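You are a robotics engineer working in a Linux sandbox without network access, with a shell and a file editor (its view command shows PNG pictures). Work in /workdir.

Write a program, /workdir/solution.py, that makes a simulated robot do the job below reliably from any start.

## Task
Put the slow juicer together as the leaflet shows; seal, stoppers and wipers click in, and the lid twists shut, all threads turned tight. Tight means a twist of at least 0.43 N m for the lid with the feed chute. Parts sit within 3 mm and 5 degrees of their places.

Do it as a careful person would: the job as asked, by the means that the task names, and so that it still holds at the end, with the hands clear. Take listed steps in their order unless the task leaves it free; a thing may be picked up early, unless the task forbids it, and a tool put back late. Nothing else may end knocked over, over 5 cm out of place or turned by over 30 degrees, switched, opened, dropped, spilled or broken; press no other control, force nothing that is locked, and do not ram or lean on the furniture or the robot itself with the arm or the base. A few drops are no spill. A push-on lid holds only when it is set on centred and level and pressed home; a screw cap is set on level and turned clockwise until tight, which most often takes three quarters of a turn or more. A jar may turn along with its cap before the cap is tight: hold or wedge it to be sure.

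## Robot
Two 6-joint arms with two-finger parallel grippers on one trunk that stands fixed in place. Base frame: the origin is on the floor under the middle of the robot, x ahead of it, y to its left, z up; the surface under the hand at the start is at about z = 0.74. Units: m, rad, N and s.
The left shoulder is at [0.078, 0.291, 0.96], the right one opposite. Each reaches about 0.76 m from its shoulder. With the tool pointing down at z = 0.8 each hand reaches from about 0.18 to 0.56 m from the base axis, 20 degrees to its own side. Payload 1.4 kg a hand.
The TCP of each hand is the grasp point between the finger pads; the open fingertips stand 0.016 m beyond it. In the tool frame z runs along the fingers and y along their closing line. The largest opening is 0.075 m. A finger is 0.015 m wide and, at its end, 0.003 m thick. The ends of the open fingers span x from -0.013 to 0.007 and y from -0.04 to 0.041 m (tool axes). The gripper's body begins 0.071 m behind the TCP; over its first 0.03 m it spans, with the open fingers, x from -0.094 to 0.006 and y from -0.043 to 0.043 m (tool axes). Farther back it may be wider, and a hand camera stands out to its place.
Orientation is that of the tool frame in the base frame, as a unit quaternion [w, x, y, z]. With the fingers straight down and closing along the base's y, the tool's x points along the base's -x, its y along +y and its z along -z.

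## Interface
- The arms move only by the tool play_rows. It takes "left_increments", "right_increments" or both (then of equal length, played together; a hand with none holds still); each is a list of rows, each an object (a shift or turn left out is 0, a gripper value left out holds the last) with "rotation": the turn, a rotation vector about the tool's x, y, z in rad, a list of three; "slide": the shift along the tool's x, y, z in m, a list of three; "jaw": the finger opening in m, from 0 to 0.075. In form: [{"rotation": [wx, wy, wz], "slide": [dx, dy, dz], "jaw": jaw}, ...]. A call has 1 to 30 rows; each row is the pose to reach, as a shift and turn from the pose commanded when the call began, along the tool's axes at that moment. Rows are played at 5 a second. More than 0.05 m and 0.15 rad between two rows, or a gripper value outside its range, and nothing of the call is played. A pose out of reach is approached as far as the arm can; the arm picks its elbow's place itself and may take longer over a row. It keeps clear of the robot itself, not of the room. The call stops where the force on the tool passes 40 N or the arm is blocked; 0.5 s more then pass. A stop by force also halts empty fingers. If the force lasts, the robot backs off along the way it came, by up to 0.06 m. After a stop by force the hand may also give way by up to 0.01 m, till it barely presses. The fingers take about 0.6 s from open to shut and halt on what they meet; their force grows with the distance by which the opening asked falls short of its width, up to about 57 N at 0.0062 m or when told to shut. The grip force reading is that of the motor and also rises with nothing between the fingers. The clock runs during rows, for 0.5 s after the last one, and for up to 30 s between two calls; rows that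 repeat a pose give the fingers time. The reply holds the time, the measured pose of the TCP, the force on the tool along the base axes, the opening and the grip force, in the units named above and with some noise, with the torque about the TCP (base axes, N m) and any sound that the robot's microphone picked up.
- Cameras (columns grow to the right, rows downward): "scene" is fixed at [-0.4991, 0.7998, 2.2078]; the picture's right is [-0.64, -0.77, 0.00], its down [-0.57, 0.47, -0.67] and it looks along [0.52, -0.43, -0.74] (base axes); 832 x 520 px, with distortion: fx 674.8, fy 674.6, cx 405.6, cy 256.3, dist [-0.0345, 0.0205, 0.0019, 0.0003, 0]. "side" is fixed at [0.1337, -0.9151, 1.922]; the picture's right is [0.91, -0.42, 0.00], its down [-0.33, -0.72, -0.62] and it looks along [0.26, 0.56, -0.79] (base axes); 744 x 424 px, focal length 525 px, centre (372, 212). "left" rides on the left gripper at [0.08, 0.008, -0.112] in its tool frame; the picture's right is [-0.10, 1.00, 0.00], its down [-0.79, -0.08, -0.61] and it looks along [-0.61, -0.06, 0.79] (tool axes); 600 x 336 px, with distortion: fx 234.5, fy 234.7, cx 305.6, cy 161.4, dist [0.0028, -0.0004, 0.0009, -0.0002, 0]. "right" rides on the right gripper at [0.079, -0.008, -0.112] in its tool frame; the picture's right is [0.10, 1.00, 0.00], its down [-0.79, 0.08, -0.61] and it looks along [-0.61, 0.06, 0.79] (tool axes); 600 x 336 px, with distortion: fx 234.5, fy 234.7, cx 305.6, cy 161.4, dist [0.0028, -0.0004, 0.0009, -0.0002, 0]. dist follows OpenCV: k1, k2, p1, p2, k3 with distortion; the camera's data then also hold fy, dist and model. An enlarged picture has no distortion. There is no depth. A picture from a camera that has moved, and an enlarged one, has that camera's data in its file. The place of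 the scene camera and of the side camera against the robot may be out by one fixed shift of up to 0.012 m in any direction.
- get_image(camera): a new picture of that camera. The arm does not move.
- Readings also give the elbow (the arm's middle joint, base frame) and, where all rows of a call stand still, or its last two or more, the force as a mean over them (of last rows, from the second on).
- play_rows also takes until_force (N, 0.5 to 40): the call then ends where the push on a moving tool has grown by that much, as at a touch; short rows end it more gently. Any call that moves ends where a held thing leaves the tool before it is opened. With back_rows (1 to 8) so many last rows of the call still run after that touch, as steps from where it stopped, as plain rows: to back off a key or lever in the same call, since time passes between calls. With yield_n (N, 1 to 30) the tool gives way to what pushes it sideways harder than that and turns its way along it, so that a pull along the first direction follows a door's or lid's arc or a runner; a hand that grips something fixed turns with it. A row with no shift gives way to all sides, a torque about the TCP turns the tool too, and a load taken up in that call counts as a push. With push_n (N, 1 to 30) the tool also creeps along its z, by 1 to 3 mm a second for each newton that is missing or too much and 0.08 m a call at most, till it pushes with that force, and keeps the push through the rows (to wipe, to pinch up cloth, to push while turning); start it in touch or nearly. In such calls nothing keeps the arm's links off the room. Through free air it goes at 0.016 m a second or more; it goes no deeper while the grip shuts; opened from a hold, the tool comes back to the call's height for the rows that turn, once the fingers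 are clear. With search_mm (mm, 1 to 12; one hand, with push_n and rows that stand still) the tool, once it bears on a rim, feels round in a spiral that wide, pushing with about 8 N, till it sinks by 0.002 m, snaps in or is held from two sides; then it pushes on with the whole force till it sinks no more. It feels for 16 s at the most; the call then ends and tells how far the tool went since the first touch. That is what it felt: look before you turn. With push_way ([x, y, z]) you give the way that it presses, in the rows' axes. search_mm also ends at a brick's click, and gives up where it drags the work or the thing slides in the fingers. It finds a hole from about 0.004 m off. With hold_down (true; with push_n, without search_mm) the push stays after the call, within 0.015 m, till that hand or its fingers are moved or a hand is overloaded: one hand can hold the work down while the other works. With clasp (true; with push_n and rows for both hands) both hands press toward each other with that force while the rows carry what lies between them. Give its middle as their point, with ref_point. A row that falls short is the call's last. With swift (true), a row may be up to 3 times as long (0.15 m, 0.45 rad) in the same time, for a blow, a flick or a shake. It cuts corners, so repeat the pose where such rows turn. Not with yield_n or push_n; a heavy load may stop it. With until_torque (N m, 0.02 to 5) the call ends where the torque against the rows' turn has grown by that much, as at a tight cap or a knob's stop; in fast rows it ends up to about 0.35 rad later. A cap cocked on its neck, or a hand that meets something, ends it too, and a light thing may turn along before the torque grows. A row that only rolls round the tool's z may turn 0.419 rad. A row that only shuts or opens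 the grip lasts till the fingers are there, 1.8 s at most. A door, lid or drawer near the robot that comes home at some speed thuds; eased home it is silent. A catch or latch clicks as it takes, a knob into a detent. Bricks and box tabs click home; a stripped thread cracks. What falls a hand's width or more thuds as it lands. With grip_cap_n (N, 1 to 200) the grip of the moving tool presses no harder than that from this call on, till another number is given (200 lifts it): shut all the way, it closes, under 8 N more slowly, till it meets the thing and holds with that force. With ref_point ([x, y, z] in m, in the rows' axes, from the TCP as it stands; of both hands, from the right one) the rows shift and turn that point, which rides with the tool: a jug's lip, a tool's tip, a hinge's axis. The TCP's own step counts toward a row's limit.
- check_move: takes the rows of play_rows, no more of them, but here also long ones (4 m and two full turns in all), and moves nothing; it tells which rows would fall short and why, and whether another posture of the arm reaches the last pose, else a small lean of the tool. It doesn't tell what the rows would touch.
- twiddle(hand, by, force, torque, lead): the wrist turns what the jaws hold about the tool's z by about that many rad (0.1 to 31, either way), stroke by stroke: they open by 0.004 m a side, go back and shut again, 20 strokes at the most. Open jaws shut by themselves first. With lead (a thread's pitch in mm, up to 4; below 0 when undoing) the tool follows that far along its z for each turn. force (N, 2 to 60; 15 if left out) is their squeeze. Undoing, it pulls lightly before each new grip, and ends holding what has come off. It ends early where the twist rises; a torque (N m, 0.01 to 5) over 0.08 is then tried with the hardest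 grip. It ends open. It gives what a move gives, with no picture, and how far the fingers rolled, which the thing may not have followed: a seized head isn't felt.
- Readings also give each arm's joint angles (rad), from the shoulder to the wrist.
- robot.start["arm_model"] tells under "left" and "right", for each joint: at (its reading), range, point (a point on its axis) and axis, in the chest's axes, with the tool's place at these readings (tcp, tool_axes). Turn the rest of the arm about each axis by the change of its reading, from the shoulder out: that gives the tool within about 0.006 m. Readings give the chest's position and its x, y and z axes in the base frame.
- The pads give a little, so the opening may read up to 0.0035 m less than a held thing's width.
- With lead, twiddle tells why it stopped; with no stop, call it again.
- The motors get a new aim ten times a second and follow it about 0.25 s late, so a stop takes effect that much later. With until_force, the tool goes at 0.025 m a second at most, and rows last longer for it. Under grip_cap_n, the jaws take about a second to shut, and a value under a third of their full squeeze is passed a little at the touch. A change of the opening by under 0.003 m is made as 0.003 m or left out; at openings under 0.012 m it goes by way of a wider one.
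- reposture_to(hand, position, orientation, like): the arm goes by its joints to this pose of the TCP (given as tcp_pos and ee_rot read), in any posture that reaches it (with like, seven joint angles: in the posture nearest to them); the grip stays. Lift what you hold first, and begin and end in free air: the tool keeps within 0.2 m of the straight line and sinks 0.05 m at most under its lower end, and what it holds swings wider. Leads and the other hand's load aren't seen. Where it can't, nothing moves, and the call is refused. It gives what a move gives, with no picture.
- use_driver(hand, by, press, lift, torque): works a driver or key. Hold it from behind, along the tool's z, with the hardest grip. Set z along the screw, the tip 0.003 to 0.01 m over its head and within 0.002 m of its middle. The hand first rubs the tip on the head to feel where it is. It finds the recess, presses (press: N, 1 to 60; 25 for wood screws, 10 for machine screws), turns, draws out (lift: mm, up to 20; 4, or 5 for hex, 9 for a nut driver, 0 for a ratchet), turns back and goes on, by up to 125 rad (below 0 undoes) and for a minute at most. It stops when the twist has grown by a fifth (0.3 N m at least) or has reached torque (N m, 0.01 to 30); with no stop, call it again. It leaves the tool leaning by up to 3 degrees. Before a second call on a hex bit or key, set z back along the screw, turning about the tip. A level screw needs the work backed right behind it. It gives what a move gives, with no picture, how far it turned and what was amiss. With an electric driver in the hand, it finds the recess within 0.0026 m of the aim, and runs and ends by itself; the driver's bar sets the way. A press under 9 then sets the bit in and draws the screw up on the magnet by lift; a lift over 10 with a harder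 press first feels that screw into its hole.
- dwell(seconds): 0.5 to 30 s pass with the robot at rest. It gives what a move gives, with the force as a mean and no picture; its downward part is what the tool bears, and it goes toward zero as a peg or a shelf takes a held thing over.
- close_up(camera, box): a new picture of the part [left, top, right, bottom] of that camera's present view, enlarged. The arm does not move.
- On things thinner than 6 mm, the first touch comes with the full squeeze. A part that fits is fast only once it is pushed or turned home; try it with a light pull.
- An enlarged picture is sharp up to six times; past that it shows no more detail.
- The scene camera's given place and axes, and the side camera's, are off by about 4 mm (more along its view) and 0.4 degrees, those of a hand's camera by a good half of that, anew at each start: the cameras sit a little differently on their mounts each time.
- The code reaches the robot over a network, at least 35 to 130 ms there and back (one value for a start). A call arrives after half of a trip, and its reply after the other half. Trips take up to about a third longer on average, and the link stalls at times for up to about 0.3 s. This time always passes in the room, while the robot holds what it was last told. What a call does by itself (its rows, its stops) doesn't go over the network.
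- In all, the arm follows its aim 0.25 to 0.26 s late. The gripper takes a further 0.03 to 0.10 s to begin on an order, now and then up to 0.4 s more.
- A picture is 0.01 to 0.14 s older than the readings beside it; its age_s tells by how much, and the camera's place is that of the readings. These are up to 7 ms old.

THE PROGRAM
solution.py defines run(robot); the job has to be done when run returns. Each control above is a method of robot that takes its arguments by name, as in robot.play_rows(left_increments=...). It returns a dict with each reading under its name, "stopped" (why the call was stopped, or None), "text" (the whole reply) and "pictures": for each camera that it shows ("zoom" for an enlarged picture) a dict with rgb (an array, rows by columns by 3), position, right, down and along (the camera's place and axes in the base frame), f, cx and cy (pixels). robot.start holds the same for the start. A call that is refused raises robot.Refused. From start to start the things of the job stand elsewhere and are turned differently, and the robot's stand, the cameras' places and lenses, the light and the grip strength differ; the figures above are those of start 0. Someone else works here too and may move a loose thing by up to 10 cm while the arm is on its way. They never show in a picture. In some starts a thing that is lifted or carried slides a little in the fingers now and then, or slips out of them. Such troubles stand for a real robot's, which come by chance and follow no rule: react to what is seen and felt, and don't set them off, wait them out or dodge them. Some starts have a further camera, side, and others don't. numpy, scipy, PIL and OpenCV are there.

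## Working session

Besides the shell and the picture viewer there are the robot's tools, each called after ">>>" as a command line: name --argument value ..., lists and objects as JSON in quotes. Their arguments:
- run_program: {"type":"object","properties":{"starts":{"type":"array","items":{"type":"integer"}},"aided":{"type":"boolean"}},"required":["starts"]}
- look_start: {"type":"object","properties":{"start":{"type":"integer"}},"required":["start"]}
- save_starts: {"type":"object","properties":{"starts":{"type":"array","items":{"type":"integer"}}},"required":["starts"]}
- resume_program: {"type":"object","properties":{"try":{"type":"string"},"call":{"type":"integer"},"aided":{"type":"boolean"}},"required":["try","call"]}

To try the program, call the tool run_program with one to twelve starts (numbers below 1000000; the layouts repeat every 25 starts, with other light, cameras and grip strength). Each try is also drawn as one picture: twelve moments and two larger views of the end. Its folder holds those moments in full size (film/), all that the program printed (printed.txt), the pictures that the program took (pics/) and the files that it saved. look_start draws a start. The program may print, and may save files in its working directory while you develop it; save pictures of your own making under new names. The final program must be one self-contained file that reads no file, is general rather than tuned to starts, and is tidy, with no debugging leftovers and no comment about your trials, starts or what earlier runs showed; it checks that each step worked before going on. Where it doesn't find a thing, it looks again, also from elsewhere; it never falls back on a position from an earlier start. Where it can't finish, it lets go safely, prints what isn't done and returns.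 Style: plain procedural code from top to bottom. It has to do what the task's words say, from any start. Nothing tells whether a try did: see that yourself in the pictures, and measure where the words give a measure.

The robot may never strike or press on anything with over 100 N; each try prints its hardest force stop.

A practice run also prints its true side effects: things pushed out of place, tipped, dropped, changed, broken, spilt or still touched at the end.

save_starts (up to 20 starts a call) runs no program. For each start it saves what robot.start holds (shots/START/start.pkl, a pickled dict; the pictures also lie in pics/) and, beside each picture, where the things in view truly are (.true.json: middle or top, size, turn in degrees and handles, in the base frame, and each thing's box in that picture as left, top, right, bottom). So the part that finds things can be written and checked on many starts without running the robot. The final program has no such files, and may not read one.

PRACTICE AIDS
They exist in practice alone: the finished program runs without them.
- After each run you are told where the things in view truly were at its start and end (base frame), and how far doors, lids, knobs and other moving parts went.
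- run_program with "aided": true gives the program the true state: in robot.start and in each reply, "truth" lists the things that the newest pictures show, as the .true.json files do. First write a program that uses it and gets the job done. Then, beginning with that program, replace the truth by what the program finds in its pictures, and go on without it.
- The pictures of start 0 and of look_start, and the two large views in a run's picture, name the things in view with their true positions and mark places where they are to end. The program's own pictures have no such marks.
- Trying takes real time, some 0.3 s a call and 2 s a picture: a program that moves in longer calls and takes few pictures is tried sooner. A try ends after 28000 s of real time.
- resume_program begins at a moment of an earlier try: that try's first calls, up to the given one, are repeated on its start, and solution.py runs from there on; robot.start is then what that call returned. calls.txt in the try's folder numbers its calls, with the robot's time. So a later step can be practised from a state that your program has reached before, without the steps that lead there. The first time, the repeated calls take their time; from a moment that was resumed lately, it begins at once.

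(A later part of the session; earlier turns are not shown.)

```bash
cd /workdir && cat src/45_move.py src/50_look.py
```

```text
# ---------------------------------------------------------------- moving the arms

LINE = {}      # the robot, and its last reply
HEARD = []     # the sounds of each call
AIM = {}       # hand -> the joint angles last commanded
WANT = {}      # hand -> the readings that this aim is meant to bring about
TRIM = {}      # hand -> what the joints have been found to need beyond that
LOAD = {}      # hand -> the weight that it bears
ADRIFT = set()  # hands whose aim the robot has changed by itself
STIFFNESS = np.array([80, 80, 80, 10, 10, 10])
SHAKE = np.array([0.5, 0.7, -0.7, 0.7, 0.7, 0.7]) * DEG
CALMING = [(-1) ** k * size for k, size in enumerate(np.linspace(1.5, 0.5, 8))] + [0]


class Setback(Exception):
    """A step did not go as planned."""


def call(control, **arguments):
    try:
        reply = LINE['reply'] = getattr(LINE['robot'], control)(**arguments)
    except LINE['robot'].Refused as refusal:
        raise Setback(f'the robot refused a move: {refusal}') from refusal
    HEARD.append(reply.get('heard') or '')
    for hand in HANDS:
        track(hand, joints(hand, read_pose(reply, hand)))
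        OPENING[hand] = reply[hand + '_opening']
    return reply


def aim_for(hand, q, down=0.0, twist=0.0):
    """The command under which the soft joints stand at q, bear the hand's load, press down and twist clockwise."""
    return q + TRIM[hand] + np.array([0, 0, LOAD[hand] - down, 0, 0, -twist]) @ jacobian(hand, q) / STIFFNESS


def rows_for(hand, aims, **more):
    back = inverse(links(hand, AIM[hand])[-1])
    rows, last = [], np.zeros(3)
    for step in (back @ links(hand, q)[-1] for q in aims):
        short = turn_of(step)
        last = min(short, short - 2 * np.pi * unit(short), key=lambda vector: norm(vector - last))
        rows.append({'slide': step[:3, 3].tolist(), 'rotation': last.tolist(), **more})
    return rows


def allowed(ways):
    """Whether the robot would take its hands along these readings without meeting itself."""
    rows = {hand + '_increments': rows_for(hand, way) for hand, way in ways.items()}
    return 'would meet' not in LINE['robot'].check_move(**rows)['text']


def play(aims, jaws=None, **options):
    """Send joint aims, a list for each hand. Tells whether they were played to their end."""
    count = max(map(len, aims.values()))
    for done in range(0, count, 24):
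        rows = {}
        for hand, way in aims.items():
            way = [way[min(k, len(way) - 1)] for k in range(done, min(done + 24, count))]
            jaw = {'jaw': float(np.clip(jaws[hand], 0, WIDEST))} if jaws else {}
            rows[hand + '_increments'] = rows_for(hand, way, **jaw)
            AIM[hand] = way[-1]
            loosen(hand, 0.3, 0.08)
        reply = call('play_rows', **rows, **options)
        if reply['stopped'] or any('out of reach' in key for key in reply):
            for hand in aims:
                AIM[hand] = WANT[hand] = ANGLES[hand]
                TRIM[hand] = np.zeros(6)
                ADRIFT.add(hand)
            return False
    return True


def renew_aim(hand):
    """Give the arm a known aim where it stands; for free air only."""
    m = links(hand, ANGLES[hand])[-1]
    q = joints(hand, m)
    call('reposture_to', hand=hand, position=m[:3, 3].tolist(),
         orientation=np.roll(Rotation.from_matrix(m[:3, :3]).as_quat(), 1).tolist(),
         like=LINE['reply'][hand + '_joint angles'])
    AIM[hand] = WANT[hand] = q
    ADRIFT.discard(hand)


def in_steps(hand, corners, stride=0.03):
    """Joint angles from the first corner through the others, so close that the tool's steps stay within stride."""
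    way = []
    for a, b in zip(corners, corners[1:]):
        rates = [jacobian(hand, q) @ (b - a) for q in (a, (a + b) / 2, b)]
        count = int(max(max(norm(rate[:3]), 0.3 * norm(rate[3:])) for rate in rates) / stride) + 1
        way += list(np.linspace(a, b, count + 1)[1:])
    return way


def follow(ways, calm=False, tremble=0.0, down=(0,), twist=0.0, jaws=None, **options):
    """Lead the hands along lists of readings, pressing down with a force for each; the last force stays.

    Shaking frees the joints from their friction.
    """
    aims = {}
    for hand, way in ways.items():
        rows = [aim_for(hand, q, down[min(k, len(down) - 1)], twist) for k, q in enumerate(way)]
        shaken = [row + tremble * (-1) ** (len(way) - k) * SHAKE for k, row in enumerate(rows)]
        aims[hand] = in_steps(hand, [AIM[hand], shaken[0]], 0.04) + shaken[1:]
        aims[hand] += [rows[-1] + size * SHAKE for size in (CALMING if calm else [0])]
        WANT[hand] = way[-1]
    return play(aims, jaws, **options)


def straight(hand, goal, stride=0.02):
    """Readings along a straight line to a pose."""
    start = tool_at(hand, WANT[hand])
    count = int(max(norm(goal[:3, 3] - start[:3, 3]), 0.25 * norm(turn_of(goal @ inverse(start)))) / stride) + 1
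    way = angles_for(hand, np.array([between(start, goal, (k + 1) / count) for k in range(count)]))
    if slack(way).min() < 0.02:
        raise Setback(f'the {hand} hand cannot reach that far')
    return list(way)


def glide(goals, stride=0.02, **options):
    if not follow({hand: straight(hand, goal, stride) for hand, goal in goals.items()}, **options):
        raise Setback('a hand was stopped')


def settle(goals, stride=0.012):
    """Glide through free air, come to rest, and learn from what the joints still miss."""
    glide(goals, stride, tremble=0.7, calm=True)
    for hand in goals:
        miss = WANT[hand] - ANGLES[hand]
        print('    settle',hand,miss/DEG,(jacobian(hand,ANGLES[hand])[:3]@miss/MM).round(1))
        TRIM[hand] = np.clip(TRIM[hand] + miss - np.clip(0.7 * miss, -0.3 * DEG, 0.3 * DEG), -3 * DEG, 3 * DEG)


def set_jaws(jaws, **options):
    return play({hand: [AIM[hand]] for hand in jaws}, jaws, **options)


def raised(hand, q, height):
    """Readings that hold the hand higher up: straight above if the arm can do that, else by a swing."""
    above = angles_for(hand, shifted(tool_at(hand, q), height * Z))
    return above if slack(above) > 0.06 else q + np.array([0, -2, 0, 1, 0, 0]) * height


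def route(hand, end):
    """Readings from the present ones to end that keep the arm and its load clear of everything."""
    start, load, things = WANT[hand], held_by(hand), obstacles()
    if slack(end) < 0.02:
        return None
    detours = [[]] + [[raised(hand, start, a), raised(hand, end, b)]
                      for a, b in sorted(itertools.product((0, 0.06, 0.12, 0.2, 0.3), repeat=2), key=sum)[1:]]
    for size in np.linspace(0.1, 0.5, 60):
        a, b = (raised(hand, q, 0.2 * DICE.random()) for q in (start, end))
        detours.append([a, (a + b) / 2 + [0, -0.3, 0, 0.15, 0, 0] + size * DICE.normal(size=6), b])
    best = -np.inf, None
    for corners in detours:
        if corners and slack(np.array(corners)).min() < min(0.06, slack(start), slack(end)):
            continue
        way = np.array([start] + in_steps(hand, [start, *corners, end]))
        tools = tool_at(hand, way)
        length = np.r_[0, np.cumsum(norm(np.diff(tools[:, :3, 3], axis=0)))]
        gaps = np.array([clearance(tools, OPENING[hand], things, load), arm_room(hand, way, things),
                         gap_to_other(hand, way, [WANT[other(hand)]]) - 0.03])
        ends = np.minimum(gaps[:, :1] + 0.1 * length, gaps[:, -1:] + 0.1 * (length[-1] - length))
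        spare = min((gaps - np.minimum(ends - MM, 0.9 * FAR)).min(), 0)
        if (spare > best[0] and (gaps > np.minimum(ends - 4 * MM, 6 * MM)).all()
                and allowed({hand: way[::-1][::len(way) // 25 + 1][::-1]})):
            narrow = np.minimum(gaps[0, 1:], gaps[0, :-1]) < 0.015
            best = spare, [q for a, b, slow in zip(way, way[1:], narrow) for q in np.linspace(a, b, 2 + 2 * slow)[1:]]
        if best[0] == 0:
            break
    return best[1]


def travel(hand, goal, needed=True):
    """Take a hand to a pose round all that is in the way. Tells whether there was a way."""
    if hand in ADRIFT:
        renew_aim(hand)
    way = route(hand, angles_for(hand, goal))
    if needed and not way and travel(other(hand), resting_pose(other(hand), 0.3), False):
        way = route(hand, angles_for(hand, goal))
    if way:
        TRIM[hand] = np.zeros(6)
        if not follow({hand: way}):
            raise Setback(f'the {hand} hand was stopped on its way')
    elif needed:
        raise Setback(f'there is no free way for the {hand} hand')
    return bool(way)


def hovering(hand, x, y, z, outward, tilt):
    """A pose with the fingers down and tilted ahead; y and the turn outward count toward the hand's own side."""
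    rotation = turn(SIDE[hand] * outward * DEG * Z) @ turn(-tilt * DEG * Y) @ np.diag([-1.0, 1, -1])
    return pose(rotation, [x, SIDE[hand] * y, z])


def resting_pose(hand, aside=0.0):
    """A pose over the hand's own mat, or swung aside from there by some length."""
    return turned(hovering(hand, 0.34, 0.33, 1.0, 0, 15), aside / 0.28 * SIDE[hand] * Z, shoulder(hand))


def go_home(*hands):
    for hand in hands:
        if norm(where(hand)[:3, 3] - resting_pose(hand)[:3, 3]) > 0.03:
            travel(hand, resting_pose(hand))

# ---------------------------------------------------------------- looking

PLAIN = {}    # camera -> its unenlarged picture's size, focal length and centre
MOUNT = {}    # hand -> its camera's place as the robot gives it


def begin(robot):
    """Set up what is known of the robot and its cameras."""
    LINE.update(robot=robot, reply=robot.start)
    for hand in HANDS:
        arm, read = hand + ' arm', read_pose(robot.start, hand)
        PARENT.update({hand: arm, hand + ' camera': hand})
        PLACE[hand], TRIM[hand], LOAD[hand] = np.eye(4), np.zeros(6), 0.0
        track(hand, joints(hand, read))
        causes = np.diag([0.4 * DEG] * 3 + [2.2 * DEG] * 3 + [3.5 * MM] * 3 + [0.7 * DEG] * 2)
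        causes[6, 1:4] = 4.6 * MM / DEG * np.diag(causes)[1:4]
        DOUBT[np.ix_(SLOT[arm], SLOT[arm])] = causes @ causes.T
        MOUNT[hand] = PLACE[hand + ' camera'] = inverse(read) @ camera_pose(robot.start['pictures'][hand])
        loosen(hand + ' camera', 2.3, 0.22)
    for hand in HANDS:
        renew_aim(hand)
    for name, picture in robot.start['pictures'].items():
        camera = name + ' camera' * (name in HANDS)
        if name not in HANDS:
            assume(camera, camera_pose(picture), 9, 0.45)
        PLAIN[camera] = dict(blank_shot(picture, camera), name=name)


def fixed_cameras():
    return [camera for camera in PLAIN if camera not in PARENT]


def enlarge(camera, box):
    picture = LINE['robot'].close_up(camera=PLAIN[camera]['name'], box=[float(edge) for edge in box])['pictures']['zoom']
    if camera in PARENT:
        hand = PARENT[camera]
        track(hand, joints(hand, camera_pose(picture) @ inverse(MOUNT[hand])))
    return make_shot(picture, camera)


def shoot(camera, points, margin):
    """An enlarged picture of some points and a margin round them, if the camera has them in view."""
    plain = PLAIN[camera]
    pixels, depth = project(plain, points)
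    inside = (depth > 0.03) & (np.abs(pixels - plain['size'] / 2) < plain['size'] / 2).all(1)
    if inside.mean() < 0.3:
        return None
    pad = margin * plain['f'] / np.median(depth[inside])
    low, high = pixels[inside].min(0) - pad, pixels[inside].max(0) + pad
    size = plain['size'] * np.clip(((high - low) / plain['size']).max(), 1 / 6, 1)
    corner = np.clip((low + high - size) / 2, 0, plain['size'] - size)
    return enlarge(camera, [*corner, *(corner + size)])


def unsure(name, base=None):
    """The largest standard deviation of a thing's place, as seen from another."""
    return np.sqrt(np.linalg.eigvalsh(doubt_of(name, base, np.eye(3)))[-1])


def shoot_at(camera, name, points=None):
    points = apply(where(name), PARTS[name]['skin']) if points is None else points
    return shoot(camera, points, 8 * MM + 2.5 * unsure(name, camera))


def squashed(name):
    return name == 'sieve' and PARENT.get(name) in HANDS


def usable(views):
    return [(shot, name) for shot, name in views
            if shot and not squashed(name) and len(edge_points(shot, name)[0]) >= 12]


def allow_jolt(views, name, *looseness):
    """Loosen a part that may have slid or been pushed, if the views then fit it clearly better."""
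    def support():
        result = fit(views)
        return np.average(result['support'][own], weights=result['count'][own] + 1)

    views = usable(views)
    own = np.array([seen == name for _, seen in views])
    if own.any():
        kept, firm = DOUBT.copy(), support()
        loosen(name, *looseness)
        loose = support()
        print('  jolt', name, round(firm, 2), round(loose, 2), 'JOLTED' * int(loose >= 1.15 * firm))
        if loose < 1.15 * firm:
            DOUBT[:] = kept


def measure(views, least=0.3):
    """Fit the views, leave out those that don't bear their part out, and take over the rest.

    Gives the best support of each part, and None for a part that no picture could show.
    """
    seen = dict.fromkeys(name for _, name in views)
    views = usable(views)
    while views:
        result = fit(views)
        good = result['support'] >= min(least, result['support'].max() + (result['support'].max() < least))
        for (_, name), support, kept in zip(views, result['support'], good):
            if not kept or good.all():
                seen[name] = max(seen[name] or 0, support)
        if good.all():
            take_over(result, 0)
            break
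        views = list(itertools.compress(views, good))
    return seen


def missing(support):
    return support is not None and support < 0.25


def look(names, cameras, points=None, jolt=None):
    """Measure parts in pictures of the first one, or of the given points; gives the first one's support.

    Jolt is by how much the first part may have been moved unnoticed.
    """
    shots = [shoot_at(camera, names[0], points) for camera in cameras]
    views = [(shot, name) for shot in shots for name in names]
    if jolt:
        allow_jolt(views, names[0], *jolt)
    return measure(views)[names[0]]


def see_fingers(hand):
    """Find how the camera sits on the hand from a picture of the open fingers."""
    camera = hand + ' camera'
    measure([(shoot(camera, apply(where(hand), OPEN_HAND['creases'][:, :3]), 8 * MM), hand)])


def view_poses(hand, target, distances):
    """Poses of a hand that put the target in its camera's view above the fingers, and the directions to the camera."""
    mount = PLACE[hand + ' camera']
    axes = np.meshgrid(np.arange(0, 360, 15), np.arange(-10, 61, 14), (-25, 0, 25), (16, 28), distances)
    azimuth, tilt, aside, up, distance = (axis.ravel() for axis in axes)
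    rotations = Rotation.from_euler('yz', np.c_[-tilt, azimuth], degrees=True).as_matrix() * [-1, 1, -1]
    rays = unit(np.c_[-np.tan(up * DEG), np.tan(aside * DEG), np.ones(len(up))])
    tools = np.tile(np.eye(4), (len(up), 1, 1))
    tools[:, :3, :3] = rotations
    tools[:, :3, 3] = target - np.einsum('nij,nj->ni', rotations, mount[:3, 3] + rays * distance[:, None])
    return tools, -np.einsum('nij,nj->ni', rotations, rays)


def aim_camera(hand, points, unlike=None, busy=(), distances=(0.26, 0.32), skip=()):
    """Bring a hand's camera to a free place from which it sees the points, best across a given direction.

    Busy are readings that the other arm is about to have; skip are parts that don't count as hiding.
    """
    mount, worker = PLACE[hand + ' camera'], other(hand)
    tools, ways = view_poses(hand, points.mean(0), distances)
    q, lenses = angles_for(hand, tools), (tools @ mount)[:, :3, 3]
    costs = effort(hand, tools[:, None]) + 0.15 * norm(q - ANGLES[hand]) + 3 * (ways[:, 2] - 0.7) ** 2
    costs += 20 * np.maximum(0.15 - lenses[:, 0], 0) + 10 * np.maximum(0.05 - SIDE[hand] * tools[:, 1, 3], 0)
    if unlike is not None:
        costs += 2 * (ways @ unlike) ** 2
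    things, busy = obstacles(), [*busy, WANT[worker]]
    screens = [(part, inverse(m)) for part, m in obstacles(skip) + whole_arm(worker, busy[0])]
    offers = []
    for k in np.argsort(costs)[:300]:
        if np.isinf(costs[k]) or len(offers) > 5 and costs[k] > sorted(offers)[5][0]:
            break
        if min(gap_to_other(hand, [q[k]], busy) - 0.035, arm_room(hand, [q[k]], things), clearance([tools[k]], WIDEST, things)) >= FAR:
            hidden = np.max([hides(part, apply(back, points), apply(back, lenses[k])) * 0.6 ** part['clear']
                             for part, back in screens], 0)
            offers.append((costs[k] + 4 * hidden.mean(), k))
    for _, k in sorted(offers)[:6]:
        if travel(hand, tools[k], needed=False):
            return True
    return False
```

```bash
cd /workdir && cat src/55_find.py
```

```text
# ---------------------------------------------------------------- finding the parts

TOUR = [(0.30, 0.14, 1.05, -30, 20), (0.38, 0.17, 1.03, 25, 18), (0.48, 0.40, 1.02, 0, 30),
        (0.37, 0.49, 1.0, -35, 22), (0.27, 0.40, 1.07, 0, 22), (0.27, 0.36, 1.0, 0, 0)]

PATCH = 0.1
ORDER_OF_SEARCH = ('sieve', 'cup', 'strainer', 'funnel', 'auger', 'seal', 'juice stopper', 'pulp stopper',
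                   'wiper 1', 'wiper 2', 'brush', 'frame', 'pusher', 'beaker', 'drum', 'lid')
LEAST_MERIT = 0.42
PASSES = ((0.0, 4, 0.55), (1.0, 4, 0.55), (0.2, 16, 0.48))   # of a search: leeway in colour, guesses, merit that spares it
MERIT = {}        # name -> how well the pictures bore the part out when it was found
DOUBTED = set()   # parts that have been sought anew during the present step
# name -> red less green and yellow less blue, in percent of the brightness, and the brightness against a mat's
TINTS = {name: np.array(tint) for names, tint in (
    (MATS, (0, 1, 0)), (['base'], (31, 17, -80)), (['brush'], (-20, -11, -35)), (['cup', 'funnel'], (0, 0, -110)),
    (['beaker'], (-2, -1, -9)), (['sieve', 'juice stopper'], (-19, 17, -40)), (['drum', 'lid'], (1, 2, -29)),
    (['seal'], (21, 24, -33)), (['pulp stopper'], (4, 26, -15)), (['frame', 'pusher'], (-1, -2, -35)),
    (['wiper 1', 'wiper 2'], (-7, -14, -52)), (['strainer'], (0, 2, -84)), (['auger'], (10, 12, -92))) for name in names}


def painted(name):
    """Some points on the part of a thing's surface that has its colour."""
    points = PARTS[name]['skin']
    low, high = {'base': (0.03, 0.13), 'sieve': (0.022, 1), 'brush': (0, 0.088)}.get(name, (-1, 1))
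    return DICE.permutation(points[(points[:, 2] > low) & (points[:, 2] < high)])[:30]


PAINTED = {name: painted(name) for name in PARTS}


def wide_shots(camera):
    """Enlarged pictures that together show what a camera sees of the table."""
    if camera in PARENT:
        width, height = PLAIN[camera]['size'] / 2
        return [enlarge(camera, [left, 0, left + width, height]) for left in (0, width / 2, width)]
    patch = np.array(list(itertools.product((-0.17, 0.17), (-0.23, 0.23), (0, 0.06))))
    return list(filter(None, (shoot(camera, patch + [x, y, TABLE], 0.02) for x in (0.35, 0.65) for y in (-0.43, 0, 0.43))))


def remembered(shots, view):
    """Pictures just taken by a hand's camera, tied to the place where it is now."""
    PARENT[view], PLACE[view] = shots[0]['camera'], np.eye(4)
    forget(view)
    attach(view, None)
    return [dict(shot, camera=view) for shot in shots]


def tour(hand):
    """Pictures of the hand's side of the table from several places; later tours stop elsewhere than the first."""
    shots = []
    for view, stop in zip(VIEWS[hand], TOUR):
        goal = hovering(hand, *(stop + bool(MERIT) * DICE.uniform(-1, 1, 5) * [0.03, 0.04, 0.01, 20, 6]))
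        if (slack(angles_for(hand, goal)) > 0.06 and clearance([goal], WIDEST, obstacles()) >= FAR
                and travel(hand, goal, needed=False)):
            call('dwell', seconds=0.5)
            shots += remembered(wide_shots(hand + ' camera'), view)
    return shots


def likeness(shot, name):
    """How much each pixel of the picture, at a third of its size, has the colour of a part."""
    if name not in shot['fields']:
        rgb = cv2.resize(shot['rgb'], None, fx=1 / 3, fy=1 / 3, interpolation=cv2.INTER_AREA).astype(np.float32) + 5
        (red, green, blue), total = rgb.transpose(2, 0, 1), rgb.sum(2)
        tint = 100 * np.dstack([(red - green) / total, ((red + green) / 2 - blue) / total,
                                np.log(total / np.percentile(total, 75))])
        vivid = norm(TINTS[name][:2])
        miss = (tint - TINTS[name]) / [3 + 0.25 * vivid, 3 + 0.25 * vivid, 22 + vivid]
        shot['fields'][name] = np.float32(np.exp(-0.5 * norm(miss) ** 2) + 0.001)
    return shot['fields'][name]


def project_moved(shot, points, shifts):
    """The columns and rows of some points under each of many shifts."""
    camera = where(shot['camera'])
    x, y, z = (np.add.outer(np.float32(a), np.float32(b))
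               for a, b in zip((shifts @ camera[:3, :3]).T, apply(inverse(camera), points).T))
    zoom = float(shot['f']) / np.maximum(z, 1e-3)
    return x * zoom + float(shot['centre'][0]), y * zoom + float(shot['centre'][1])


def tinted(shots, name, shifts):
    """For each shift of a part: how much of it has its colour in the pictures, and how many of them show it."""
    colour, weight = 0, 0
    for shot in shots:
        columns, rows = project_moved(shot, apply(where(name), PAINTED[name]), shifts)
        found = cv2.remap(likeness(shot, name), (columns - 1) / 3, (rows - 1) / 3, cv2.INTER_NEAREST)
        colour, weight = colour + found.mean(1), weight + (found > 0).mean(1)
    return colour / (weight + 0.3), weight


def best_shots(points, shots, count):
    """The pictures that show some points best, one at most from each place."""
    offers = {}
    for shot in shots:
        pixels, depth = project(shot, points)
        inside = (depth > 0.05) & (np.abs(pixels - shot['size'] / 2) < shot['size'] / 2).all(1)
        if inside.mean() > 0.3:
            share = (~behind_robot(shot, points[inside])).sum() / len(points)
            worth = share * min(shot['f'] / depth[inside].mean(), 1500) ** 0.25
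            if share > 0.3 and worth > offers.get(shot['camera'], [0])[0]:
                offers[shot['camera']] = worth, shot
    return [shot for _, shot in sorted(offers.values(), key=lambda offer: -offer[0])[:count]]


def square(half, step):
    side = np.arange(-round(half / step), round(half / step) + 1) * step
    return np.array([(x, y, 0) for x in side for y in side])


def patches_of(shots):
    """The middles of squares that cover the table, each with the pictures that show it best."""
    spots = [np.array([x, y, TABLE]) for x in np.arange(0.22, 0.85, PATCH) for y in np.arange(-0.65, 0.7, PATCH)]
    patches = [(spot, best_shots(spot + 0.03 * Z + square(PATCH / 2, PATCH / 4), shots, 5)) for spot in spots]
    return [patch for patch in patches if patch[1]]


def vacant(name, points):
    """Which of the points on the table have room for a part, as far as the other parts go."""
    if name in MATS:
        return points[:, 1] * SIDE[name.split()[0]] > 0
    room = np.ones(len(points), bool)
    for part, m in obstacles([name, *MATS]):
        centre, half = apply(m, part['middle']), part['box'][1][:2].min() + PARTS[name]['box'][1].min()
        room &= (norm((points - centre)[:, :2]) > max(0.7 * half, 0.014)) | (centre[2] > MAT + 0.1)
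    return room


def sweep(name, rotation, spot, half, shots, leeway):
    """Move a part, so turned, over a square of the table: the best score of its edges and colour, and its pose there."""
    step = np.clip(PARTS[name]['radius'] / 14, 3 * MM, 7 * MM)
    shifts = square(half, step)
    if name in SEATS:
        shifts[:, 2] = floor_under(spot + shifts) - floor_under(spot)
    put(name, resting(name, rotation, spot))
    edges = 0
    for shot in shots:
        points, _, normals = edge_points(shot, name, rough=True)
        at = project_moved(shot, apply(where(name), points), shifts)
        scores = agreement(shot, *at, normals, max(1, round(0.6 * step * scale_at(shot, name))))
        edges += (scores + cv2.dilate(scores.reshape(round(len(scores) ** 0.5), -1), None).ravel()) / 2
    colour, weight = tinted(shots, name, shifts)
    scores = edges / (weight + 1) * (0.25 + np.maximum(colour, leeway)) * vacant(name, spot + shifts)
    return scores.max(), resting(name, rotation, spot + shifts[np.argmax(scores)])


def foremost(offers, count, share):
    """The offer with the best score, and some more that reach a share of it."""
    offers = sorted(offers, key=first, reverse=True)
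    return offers[:1] + [offer for offer in offers[1:count] if offer[0] > share * offers[0][0]]


def guesses_for(name, rotations, patches, shots, leeway, breadth):
    """The few poses among these turns that suit the pictures best: each with its score and the pictures that show it.

    Leeway is how much of a part counts as having its colour in any case.
    """
    colours = []
    for spot, chosen in patches:
        put(name, resting(name, rotations[0], spot))
        shifts = square(PATCH / 2, 8 * MM)
        colours.append((np.maximum(tinted(chosen, name, shifts)[0], leeway) * vacant(name, spot + shifts)).max())
    some = rotations[::3 if len(rotations) > 9 else 1]
    rough = [(*max((sweep(name, rotation, spot, PATCH / 2, chosen, leeway) for rotation in some), key=first), chosen)
             for (spot, chosen), colour in zip(patches, colours) if colour >= 0.4 * max(colours)]
    guesses = []
    for score, m, chosen in foremost(rough, breadth, 2.4 / breadth):
        chosen = best_shots(apply(m, PAINTED[name]), shots, 8) or chosen
        fine = [sweep(name, rotation, apply(m, pivot(name)), 0.015, chosen, leeway) for rotation in rotations]
        guesses += [(*guess, chosen) for k, guess in enumerate(fine)
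                    if guess[0] >= max(fine[k - 1][0], fine[(k + 1) % len(fine)][0])]
    return foremost(guesses, breadth, 3 / breadth)


def slant_doubt(name, m):
    """How far, in degrees, a part at pose m may lean because its foot is on a mat's edge."""
    points = apply(m, PARTS[name]['skin'])
    foot = points[points[:, 2] < points[:, 2].min() + 3 * MM]
    on_edge = name in SEATS and np.ptp([floor_under(foot, margin) for margin in (-8 * MM, 8 * MM)]) > 0
    return 0.7 + on_edge * 0.6 * np.arctan2(MAT - TABLE, norm(np.ptp(foot, axis=0)) / 1.4) / DEG


def appraise(name, shots):
    """Fit a part from where it is taken to be. Gives the merit of its edges and colour, and the fit."""
    result, before = fit([(shots[k], name) for k in DICE.permutation(len(shots))]), PLACE[name]
    put(name, result['where'][name])
    colour = tinted(shots, name, np.zeros((1, 3)))[0][0]
    PLACE[name] = before
    result['colour'] = colour
    return np.average(result['support'], weights=result['count'] + 1) + 0.3 * colour, result


def try_pose(name, m, shots):
    """Fit a part from a guess. Gives its merit, the fit, and the prior that goes with it."""
    slant = slant_doubt(name, m) + 3 * (m[2, 2] < 0.9) if name in SEATS else 0.15 + 0.4 * (name == 'base')
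    prior = m, (4, 4, 0.5 + 0.4 * slant) if name in SEATS else (10, 10, 0.7), (slant, slant, 6)
    assume(name, *prior)
    return *appraise(name, shots), prior


def locate(name, patches, shots):
    """Seek a part on some patches of the table, and take it to be at the best find."""
    offers = []
    for (leeway, breadth, enough), (rank, rotations) in itertools.product(PASSES, enumerate(rests(name))):
        if offers and max(map(first, offers)) > (0.9 if name in LIE_DOWN and not leeway else enough):
            break
        for _, m, chosen in guesses_for(name, rotations, patches, shots, leeway, breadth):
            merit, *found = try_pose(name, m, chosen)
            print('   guess', name, rank, round(merit, 2), round(found[0]['colour'], 2), middle(name), found[0]['support'])
            offers.append((merit - 0.12 * (rank > 0 and name not in LIE_DOWN), *found, chosen))
    MERIT[name], result, prior, chosen = max(offers, key=first)
    m = result['where'][name]
    if name in ('base', 'drum') or abs(m[2, 2]) < 0.9:
        tries = [try_pose(name, turned(m, yaw * Z, apply(m, pivot(name))), chosen) for yaw in (0, np.pi, np.pi)]
        print('flip', name, MERIT[name], np.array([t[0] for t in tries]))
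        MERIT[name], result, prior = max(tries + [(MERIT[name], result, prior)], key=first)
    assume(name, *prior)
    if name in MATS:
        put(name, result['where'][name])
    elif MERIT[name] >= LEAST_MERIT:
        take_over(result)
    print('located', name, round(MERIT[name], 2), round(result['colour'], 2), middle(name) / MM, 'tilt', round(angle_between(Z, where(name)[:3, 2]) / DEG), 'yaw', round(heading(where(name)[:3, 0]) / DEG))


def locate_again(name, shots):
    """Seek a part anew, close to where it is taken to be."""
    spot = middle(name) * [1, 1, 0] + TABLE * Z
    chosen = best_shots(apply(where(name), PAINTED[name]), shots, 5)
    if chosen:
        locate(name, [(spot, chosen)], shots)


def find_base(shots):
    """Find the base, and by it the errors of the places from which the pictures were taken."""
    few = [shot for shot in shots if MERIT or shot['camera'] in (*fixed_cameras(), VIEWS['left'][0])]
    locate('base', patches_of(few), few)
    for camera in dict.fromkeys(shot['camera'] for shot in shots):
        measure([(shot, 'base') for shot in shots if shot['camera'] == camera])
    locate_again('base', shots)


def close_shots(name):
    """Pictures of a part from close by, from two sides."""
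    hands = [hand for hand in sorted(HANDS, key=lambda hand: -SIDE[hand] * middle(name)[1]) if not held_by(hand)]
    hand, points, ray, shots = hands[0], apply(where(name), PAINTED[name]), None, []
    for view in VIEWS[hand][len(TOUR):]:
        if aim_camera(hand, points, ray, distances=(0.2, 0.26, 0.32), skip=[name]):
            call('dwell', seconds=0.5)
            shot = shoot(hand + ' camera', points, 0.025)
            shots += remembered([shot], view) if shot else []
            ray = unit(where(hand + ' camera')[:3, 3] - middle(name))
    go_home(hand)
    return shots


def in_place(name, shots, share):
    """Whether the pictures, as far as they show its place, bear a part out by a share of its former merit."""
    chosen = best_shots(apply(where(name), PAINTED[name]), shots, 4)
    chosen = [shot for shot in chosen if len(edge_points(shot, name)[0]) > 25]
    if not chosen:
        return True
    kept = DOUBT.copy()
    loosen(name, (1, 1, 0.3), (0.3, 0.3, 1))
    merit, result = appraise(name, chosen)
    N['placed'] = N.get('placed', '') + f' {name[:6]}:{merit / MERIT[name]:.2f}' * int(merit < 0.85 * MERIT[name])
    if merit > max(share * MERIT[name], LEAST_MERIT) and norm(result['where'][name][:3, 3] - where(name)[:3, 3]) > 2 * MM:
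        take_over(result)
    else:
        DOUBT[:] = kept
    return merit > share * MERIT[name]


def check_table(hands, names=('base', *ORDER_OF_SEARCH)):
    """See from where the hands are that none of the loose parts has been moved."""
    shots = [shot for camera in fixed_cameras() + [hand + ' camera' for hand in hands] for shot in wide_shots(camera)]
    moved = [name for name in names if name not in PARENT and name not in DOUBTED and not in_place(name, shots, 0.55)]
    print('table', N.pop('placed', ''))
    DOUBTED.update(moved)
    if moved:
        raise Setback(f'the {moved[0]} is not where it was')


def survey():
    """Look the whole table over: check the loose parts that are known, and seek the others."""
    for hand in HANDS:
        travel(hand, resting_pose(hand, 0.35), needed=False)
    shots = [shot for camera in fixed_cameras() for shot in wide_shots(camera)]
    for hand in HANDS:
        shots += [] if held_by(hand) else tour(hand)
        go_home(hand)
    if MERIT.get('base', 0) < LEAST_MERIT or not in_place('base', shots, 0.75):
        find_base(shots)
        if MERIT['base'] < LEAST_MERIT:
            raise Setback('the base is not to be seen')
    sought = [name for name in MATS + ORDER_OF_SEARCH
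              if name not in PLACE or not (name in PARENT or name in MATS or in_place(name, shots, 0.75))]
    print('survey', N.pop('placed', ''), sought)
    patches = patches_of(shots)
    for name in sought:
        lose(name)
    for name in sought:
        locate(name, patches, shots)
    for name in MATS:
        locate_again(name, shots)
    for name in sought:
        if name in SEATS and (MERIT[name] < 0.62 or where(name)[2, 2] < np.cos(4 * DEG) and name != 'brush'):
            locate_again(name, shots + close_shots(name))
    unseen = [name for name in sought if name in SEATS and MERIT[name] < LEAST_MERIT]
    for name in unseen:
        lose(name)
    if unseen:
        raise Setback(f'the {unseen[0]} is not to be seen')
```

```bash
cd /workdir && cat src/60_hold.py src/65_base.py
```

```text
# ---------------------------------------------------------------- taking hold

SQUEEZE = {'seal': 6, 'juice stopper': 15, 'pulp stopper': 15}
WEIGHTS = {'drum': 2.5, 'lid': 1.5, 'cup': 1.0, 'beaker': 1.0, 'auger': 1.0}
OVER_ALL = 0.885   # fingers at this height are above all loose parts
EMPTY = 0.6 * MM
FOUND_AT = {}      # name -> where a part was first taken up


def eyes(hand):
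    return [hand + ' camera']


def near(name, point, radius):
    points = apply(where(name), PARTS[name]['skin'])
    return points[norm(points - point) < radius]


def off_target(hand, goal, point=None):
    """How far a point that rides with the hand is from where it would be with the hand at goal."""
    point = where(hand)[:3, 3] if point is None else point
    return apply(goal @ inverse(where(hand)), point) - point


def backed_off(tool, height):
    return shifted(tool, height * way_out(tool))


def outside(tool, centre):
    """Where a hand waits that shares a part with the other one."""
    return shifted(backed_off(tool, 0.05), 0.3 * (tool[:3, 3] - centre) * [1, 1, 0])


def reach_for(name, grips, opening):
    """Bring fingers round a part; grips give each hand's pose in the part's frame."""
    def goals(height):
        return {hand: backed_off(where(name) @ grip, height) for hand, grip in grips.items()}

    def inspect():
        views = [(shoot_at(hand + ' camera', name, near(name, m[:3, 3], 0.125)), name) for hand, m in goals(0).items()]
        allow_jolt(views, name, (5, 5, 0.5), (1.5, 1.5, 8))
        if missing(measure(views)[name]) or norm(middle(name) - before) > 0.015:
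            raise Setback(f'the {name} is not where it was')

    def miss(height):
        return max(norm(off_target(hand, m)) for hand, m in goals(height).items())

    before = middle(name)
    beside = goals(0.05) if len(grips) == 1 else {hand: outside(m, where(name)[:3, 3]) for hand, m in goals(0).items()}
    for hand, m in beside.items():
        above = shifted(m, max(OVER_ALL - m[2, 3], 0) * Z)
        travel(hand, above if slack(angles_for(hand, above)) > 0.06 else m)
    set_jaws(dict.fromkeys(grips, opening))
    check_table(grips)
    for hand, m in beside.items():
        travel(hand, m)
    loosen(name, (1, 1, 0.3), (0.3, 0.3, 4 if 'wiper' in name else 1))
    inspect()
    for _ in range(3):
        settle(goals(0.026))
        inspect()
        print('above',miss(0.026)/MM)
        if miss(0.026) < 2 * MM:
            break
    for _ in range(3):
        settle(goals(0), 0.007)
        print('at',miss(0)/MM)
        if miss(0) < 1.5 * MM:
            break


def withdraw(hands, height=0.045):
    follow({hand: straight(hand, backed_off(tool_at(hand, WANT[hand]), height), 0.009) for hand in hands}, tremble=0.7)


def slide_in(hand):
    """By how much a held part may have slid in the fingers."""
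    return (4, 0.5, 4), (2, 10, 2), where(hand)


def pick(hand, name, grip, width):
    """Take a part up, and see how it sits in the fingers."""
    TRIED.append((name, hand, where(name) @ grip))
    FOUND_AT.setdefault(name, where(name))
    reach_for(name, {hand: grip}, width + 2 * SPARE)
    set_jaws({hand: 0.0}, grip_cap_n=SQUEEZE.get(name, 200))
    print('width', width / MM, OPENING[hand] / MM, LINE['reply'][hand + '_gripper_force'])
    if not max(width - 6 * MM, EMPTY) < OPENING[hand] < width + 3 * MM:
        raise Setback(f'the fingers did not get hold of the {name}')
    attach(name, hand)
    loosen(name, (0.8, 2, 0.8), 2.5, where(hand))
    LOAD[hand] = WEIGHTS.get(name, 0.3)
    loosen(hand, 0.3 * LOAD[hand], 0.1 * LOAD[hand])
    glide({hand: shifted(tool_at(hand, WANT[hand]), 0.045 * Z)}, 0.008, tremble=0.5)
    if missing(look([name], eyes(hand), jolt=slide_in(hand))) or OPENING[hand] < EMPTY:
        raise Setback(f'the {name} did not come up with the hand')


def let_go(hand, spare=3 * MM):
    """Open the fingers a little, and leave the part."""
    name = held_by(hand)
    attach(name, None)
    LOAD[hand] = 0.0
    follow({hand: [WANT[hand]] * 4}, jaws={hand: OPENING[hand] + 2 * spare})
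    withdraw([hand])


def set_down(hand, name, m):
    """Put a part down at a free place, and see how it has come to rest."""
    travel(hand, shifted(m, 0.04 * Z) @ inverse(PLACE[name]))
    loosen(name, 0.5, 1)
    if missing(look([name], eyes(hand), jolt=slide_in(hand))):
        raise Setback(f'the {name} has slipped in the fingers')
    settle({hand: shifted(m, 4 * MM * Z) @ inverse(PLACE[name])})
    glide({hand: shifted(m, -1.5 * MM * Z) @ inverse(PLACE[name])}, 0.0015, tremble=0.5)
    let_go(hand, SPARE)
    assume(name, m, (3, 3, 1), (5, 5, 10))
    if missing(look([name], eyes(hand))):
        raise Setback(f'the {name} did not stay as it was put down')
    go_home(hand)


def put_aside(hand, shunned=None):
    """Put the held part down at the free place that suits its grip best, away from a part that is to be shunned."""
    name, things = held_by(hand), obstacles()
    places = np.reshape(free_places(name, 100) + [FOUND_AT[name]] * (name == 'brush'), (-1, 4, 4))
    tools = places @ inverse(PLACE[name])
    costs = effort(hand, along(tools, Z, [0, 0.05])) + 3 * np.maximum(0.15 - SIDE[hand] * tools[:, 1, 3], 0)
    if shunned:
        costs += 30 * np.maximum(0.2 - norm(places[:, :3, 3] - middle(shunned)), 0)
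    for k in np.argsort(costs):
        if costs[k] < np.inf and crowding(hand, tools[k], OPENING[hand] + 2 * SPARE, things) < 0.3:
            return set_down(hand, name, places[k])
    raise Setback(f'there is no room to put the {name} down')


def make_room(name):
    """Move the nearest loose part away from one that the hands cannot get at."""
    gaps = {each: norm(apply(where(each), PARTS[each]['skin']) - middle(name)).min()
            for each in SEATS if each in PLACE and each not in PARENT and each not in (name, 'brush')}
    for each in sorted(gaps, key=gaps.get):
        grips, m, things = GRIPS[each], where(each), obstacles([each])
        costs = grip_costs(each, m, 0.045)
        for side, kind, k in zip(*np.unravel_index(np.argsort(costs, None)[:100], costs.shape)):
            hand, grip, width = HANDS[side], grips['tool'][kind, k], grips['width'][kind]
            if gaps[each] < 0.15 and costs[side, kind, k] + crowding(hand, m @ grip, width + 2 * SPARE, things) < 2:
                pick(hand, each, grip, width)
                return put_aside(hand, name)
    raise Setback(f'the hands cannot get at the {name}')


def review_grip(hand):
    """Find out whether a part is still in the fingers, and how it hangs there."""
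    name = held_by(hand)
    if OPENING[hand] < EMPTY:
        LOAD[hand] = 0.0
        return attach(name, None)
    tool, m = where(hand), where(name)
    reach = norm(middle(name) - tool[:3, 3]) + PARTS[name]['radius']
    shots = list(filter(None, (shoot(camera, tool[None, :3, 3], reach) for camera in eyes(hand) + fixed_cameras())))
    offers = []
    for angle in (0, *range(-90, 91, 15)) * (not squashed(name)):
        prior = turned(m, angle * DEG * tool[:3, 1], tool[:3, 3]), (5, 1, 5), (3, 8, 3), tool
        assume(name, *prior)
        merit, result = appraise(name, shots)
        offers.append((merit - 0.0005 * abs(angle), result, prior))
    if offers:
        print('review', np.array([o[0] for o in offers]))
        _, result, prior = max(offers, key=first)
        assume(name, *prior)
        take_over(result)

# ---------------------------------------------------------------- step 1: the base

BASE_LIFT = 0.034


def base_course():
    """Poses of the base, clear of the parts, from where it stands to the front of the gap between the mats."""
    left, right = (apply(where(hand + ' mat'), [-0.15, -0.155 * SIDE[hand], 0]) for hand in HANDS)
    ideal = np.array([max(left[0], 0.32), (left[1] + right[1]) / 2 + 0.006, -np.pi / 2])
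    step = np.array([0.01, 0.01, 10 * DEG])
    cells = np.moveaxis(np.mgrid[-2:36, -16:17, -27:28], 0, -1) * step
    edge = [(0.155, y) for y in np.arange(-0.4, 0.4, 0.01)]
    for part, m in obstacles(['base', *MATS]):
        points = apply(m, part['skin'])[:, :2]
        edge += list(thin_out(points[ConvexHull(points).vertices], 0.008))
    gaps = np.zeros(cells.shape[:3])
    for k in range(cells.shape[2]):
        local = (np.array(edge) - (ideal + cells[:, :, k])[..., None, :2]) @ turn((ideal + cells[0, 0, k])[2] * Z)[:2, :2]
        gaps[:, :, k] = norm(np.maximum(np.abs(local) - PARTS['base']['box'][1][:2], 0)).min(-1)
    m = where('base')
    start = np.r_[m[:2, 3] - ideal[:2], wrap(heading(m[:3, 0]) - ideal[2])]
    toll = 1 + (0.02 / np.maximum(gaps, MM)) ** 2 + (np.maximum(cells[..., 0] + ideal[0] - 0.42, 0) / 0.07) ** 2
    on_mat = np.maximum(np.abs(cells[..., 1]) - (left[1] - right[1] - 0.354) / 2, 0)
    cost = np.abs(cells) @ [20, 10, 8] - 3 * cells[..., 2] + 30 * on_mat + 100 * np.maximum(0.025 - gaps, 0) + 100 * (gaps < 5 * MM)
    moves = np.array([move for move in itertools.product((-1, 0, 1), repeat=3) if any(move)])
    choice = np.full(cost.shape, -1)
    for _ in range(60):
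        padded = np.pad(cost, 1, constant_values=np.inf)
        for k, (a, b, c) in enumerate(moves + 1):
            offer = padded[a:, b:, c:][tuple(map(slice, cost.shape))] + toll * norm(moves[k] * [0.01, 0.01, 0.02])
            choice[offer < cost] = k
            cost = np.minimum(cost, offer)
    cell = np.array(np.unravel_index(np.argmin(norm((cells - start) / step)), cost.shape))
    course = [start, start]
    while choice[tuple(cell)] >= 0:
        cell = cell + moves[choice[tuple(cell)]]
        course.append(cells[tuple(cell)])
    course = np.array(course + [cells[tuple(cell)]] * 2) + ideal
    return np.array([standing([x, y, TABLE], yaw) for x, y, yaw in (course[:-1] + course[1:]) / 2])


def rim_holds(hand, tools, course):
    """Of some grips on the base's rim, those that a hand can take.

    With them come their costs up to each pose of the course, and the arm's readings and aims there.
    """
    poses = course @ tools[:, None]
    awkward = effort(hand, np.concatenate([along(poses, Z, [0, 0.045]), along(poses, way_out(poses), [0.055])], -3), 0.06)
    awkward[slack(angles_for(hand, np.array([outside(tool, course[0][:3, 3]) for tool in poses[:, 0]]))) < 0.05] = np.inf
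    tilt = GRIPS['base']['tilt']
    costs = np.maximum.accumulate(awkward, 1) + (1.5 * tilt ** 2 + 3 * tilt ** 4 + 3 * tried_before('base', hand, poses[:, 0]))[:, None]
    for k in np.flatnonzero(costs[:, 0] < np.inf):
        room = clearance(along(poses[k, 0], way_out(poses[k, 0]), [0, 0.005, 0.014, 0.025]), 0.015, obstacles()) / MM
        costs[k] += np.maximum(4.5 - room[1:].min(), 0) ** 2 if room.min() > 0.5 else np.inf
    chosen = costs[:, 0] < np.inf
    low, q = (angles_for(hand, pose(None, height * Z) @ poses[chosen]) for height in (0, BASE_LIFT))
    aims = aim_for(hand, q, -16)
    possible = np.logical_and.accumulate((slack(aims) > 0.03) & (trunk_room(hand, np.array([low, aims])).min(0) > 3 * MM), 1)
    return tools[chosen], np.where(possible, costs[chosen], np.inf), q, aims


def base_grips(course):
    """Grips on about opposite points of the rim that follow the course farthest, and how many of its poses that is."""
    index = np.arange(len(course))
    progress = 0.8 * index + 3 * np.minimum(index, 3) + 4 * (index >= len(course) - 2)
    left, right = ([rim_holds(hand, tools, course) for tools in GRIPS['base']['tool'].swapaxes(0, 1)] for hand in HANDS)
    offers = []
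    for k, askew in itertools.product(range(len(left)), range(-2, 3)):
        tools, costs, readings, aims = zip(left[k], right[k - len(right) // 2 + askew])
        total = costs[0][:, None] + costs[1] + 3 * askew ** 2 - progress
        i, j, last = np.nonzero(np.minimum.accumulate(total[..., ::-1], 2)[..., ::-1] < min(map(first, offers), default=np.inf))
        gaps = np.zeros(total.shape)
        gaps[i, j, last] = np.minimum(apart(readings[0][i, last], readings[1][j, last]),
                                      apart(aims[0][i, last], aims[1][j, last]) + 0.012)
        gaps = np.minimum.accumulate(gaps, 2)
        total += np.where(gaps > 0.016, 60 * np.maximum(0.04 - gaps, 0), np.inf)
        if (total < np.inf).any():
            i, j, last = np.unravel_index(np.argmin(total), total.shape)
            offers.append((total.min(), dict(left=tools[0][i], right=tools[1][j]), last + 1, gaps[i, j, last], askew))
    if not offers:
        raise Setback('the two hands find no hold on the base')
    print('grips', round(min(offers, key=first)[3], 3), np.array([angle_between(-Z, m[:3, 2]) for m in min(offers, key=first)[1].values()]) // DEG, min(offers, key=first)[4])
    return min(offers, key=first)[1:3]


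def carry_base(course):
    """Lift the base a little with both hands, lead it along the course, and set it down."""
    grips = {hand: inverse(where('base')) @ where(hand) for hand in HANDS}

    def lead(poses, height, **options):
        ways = {hand: list(angles_for(hand, pose(None, height * Z) @ np.array(poses) @ grips[hand])) for hand in HANDS}
        if not follow(ways, **options):
            raise Setback('the hands were stopped with the base')

    def heights(m):
        return np.array([(where(hand) - m @ grips[hand])[2, 3] for hand in HANDS])

    def bear(m):
        for _ in range(6):
            lead([m], BASE_LIFT, calm=True)
            short = BASE_LIFT - heights(m)
            print('bear',short/MM,LOAD)
            if np.abs(short).max() < 4 * MM:
                return
            for hand, lack in zip(HANDS, short):
                LOAD[hand] = min(LOAD[hand] + 250 * lack, 22)

    def reached():
        m = between(*(where(hand) @ inverse(grips[hand]) for hand in HANDS), 0.5)
        return standing([*m[:2, 3], 0], heading(m[:3, 0]) - heading(start[:3, 0])) @ pose(start[:3, :3], start[2, 3] * Z)

    start = where('base')
    course = [shifted(m, (start[2, 3] - TABLE) * Z) for m in course]
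    fine = [between(a, b, share) for a, b in zip([start] + course, course) for share in (0.5, 1)]
    LOAD.update(dict.fromkeys(HANDS, 12.5))
    try:
        lead([shifted(start, height * Z) for height in np.linspace(0, BASE_LIFT, 8)], 0, tremble=0.7)
        bear(start)
        for k in range(0, len(fine), 12):
            lead(fine[k:k + 12], BASE_LIFT, tremble=0.7)
            print('carry',heights(fine[k:k + 12][-1])/MM,[off_target(h,shifted(fine[k:k + 12][-1],BASE_LIFT*Z)@grips[h])/MM for h in HANDS],OPENING)
            if min(OPENING.values()) < EMPTY:
                raise Setback('the base has slipped from a hand')
    finally:
        end = reached()
        lead([shifted(end, height * Z) for height in np.linspace(heights(end).min(), -0.008, 16)], 0, tremble=0.7)
        for share in (0.5, 0):
            for hand in HANDS:
                LOAD[hand] *= share
            lead([end], 0)
        put('base', reached())
        loosen('base', (3, 3, 2), (1, 1, 2))


def place_base():
    """Bring the base, in one or more strokes, to where both hands can work on it."""
    set_jaws(dict.fromkeys(HANDS, 0.015))
    for _ in range(10):
        course = base_course()
        if len(course) < 6 and -8 * DEG < turn_of(course[0] @ inverse(course[-1]))[2] < 16 * DEG:
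            return go_home(*HANDS)
        grips, count = base_grips(course)
        print('stroke',count,len(course),course[count-1][:2,3],heading(course[count-1][:3,0])/DEG)
        TRIED.extend(('base', hand, where('base') @ grip) for hand, grip in grips.items())
        reach_for('base', grips, 0.015)
        set_jaws(dict.fromkeys(HANDS, 0.0), grip_cap_n=200)
        print('base width',OPENING)
        if not all(EMPTY < OPENING[hand] < 8 * MM for hand in HANDS):
            raise Setback('the fingers did not get hold of the base')
        carry_base(course[:count])
        set_jaws(dict.fromkeys(HANDS, 0.015))
        withdraw(HANDS)
        if missing(look(['base'], fixed_cameras() + eyes('left') + eyes('right'), jolt=((10, 10, 1), (1, 1, 6)))):
            raise Setback('the base is not where it was put')
    raise Setback('the base does not get to its place')
```

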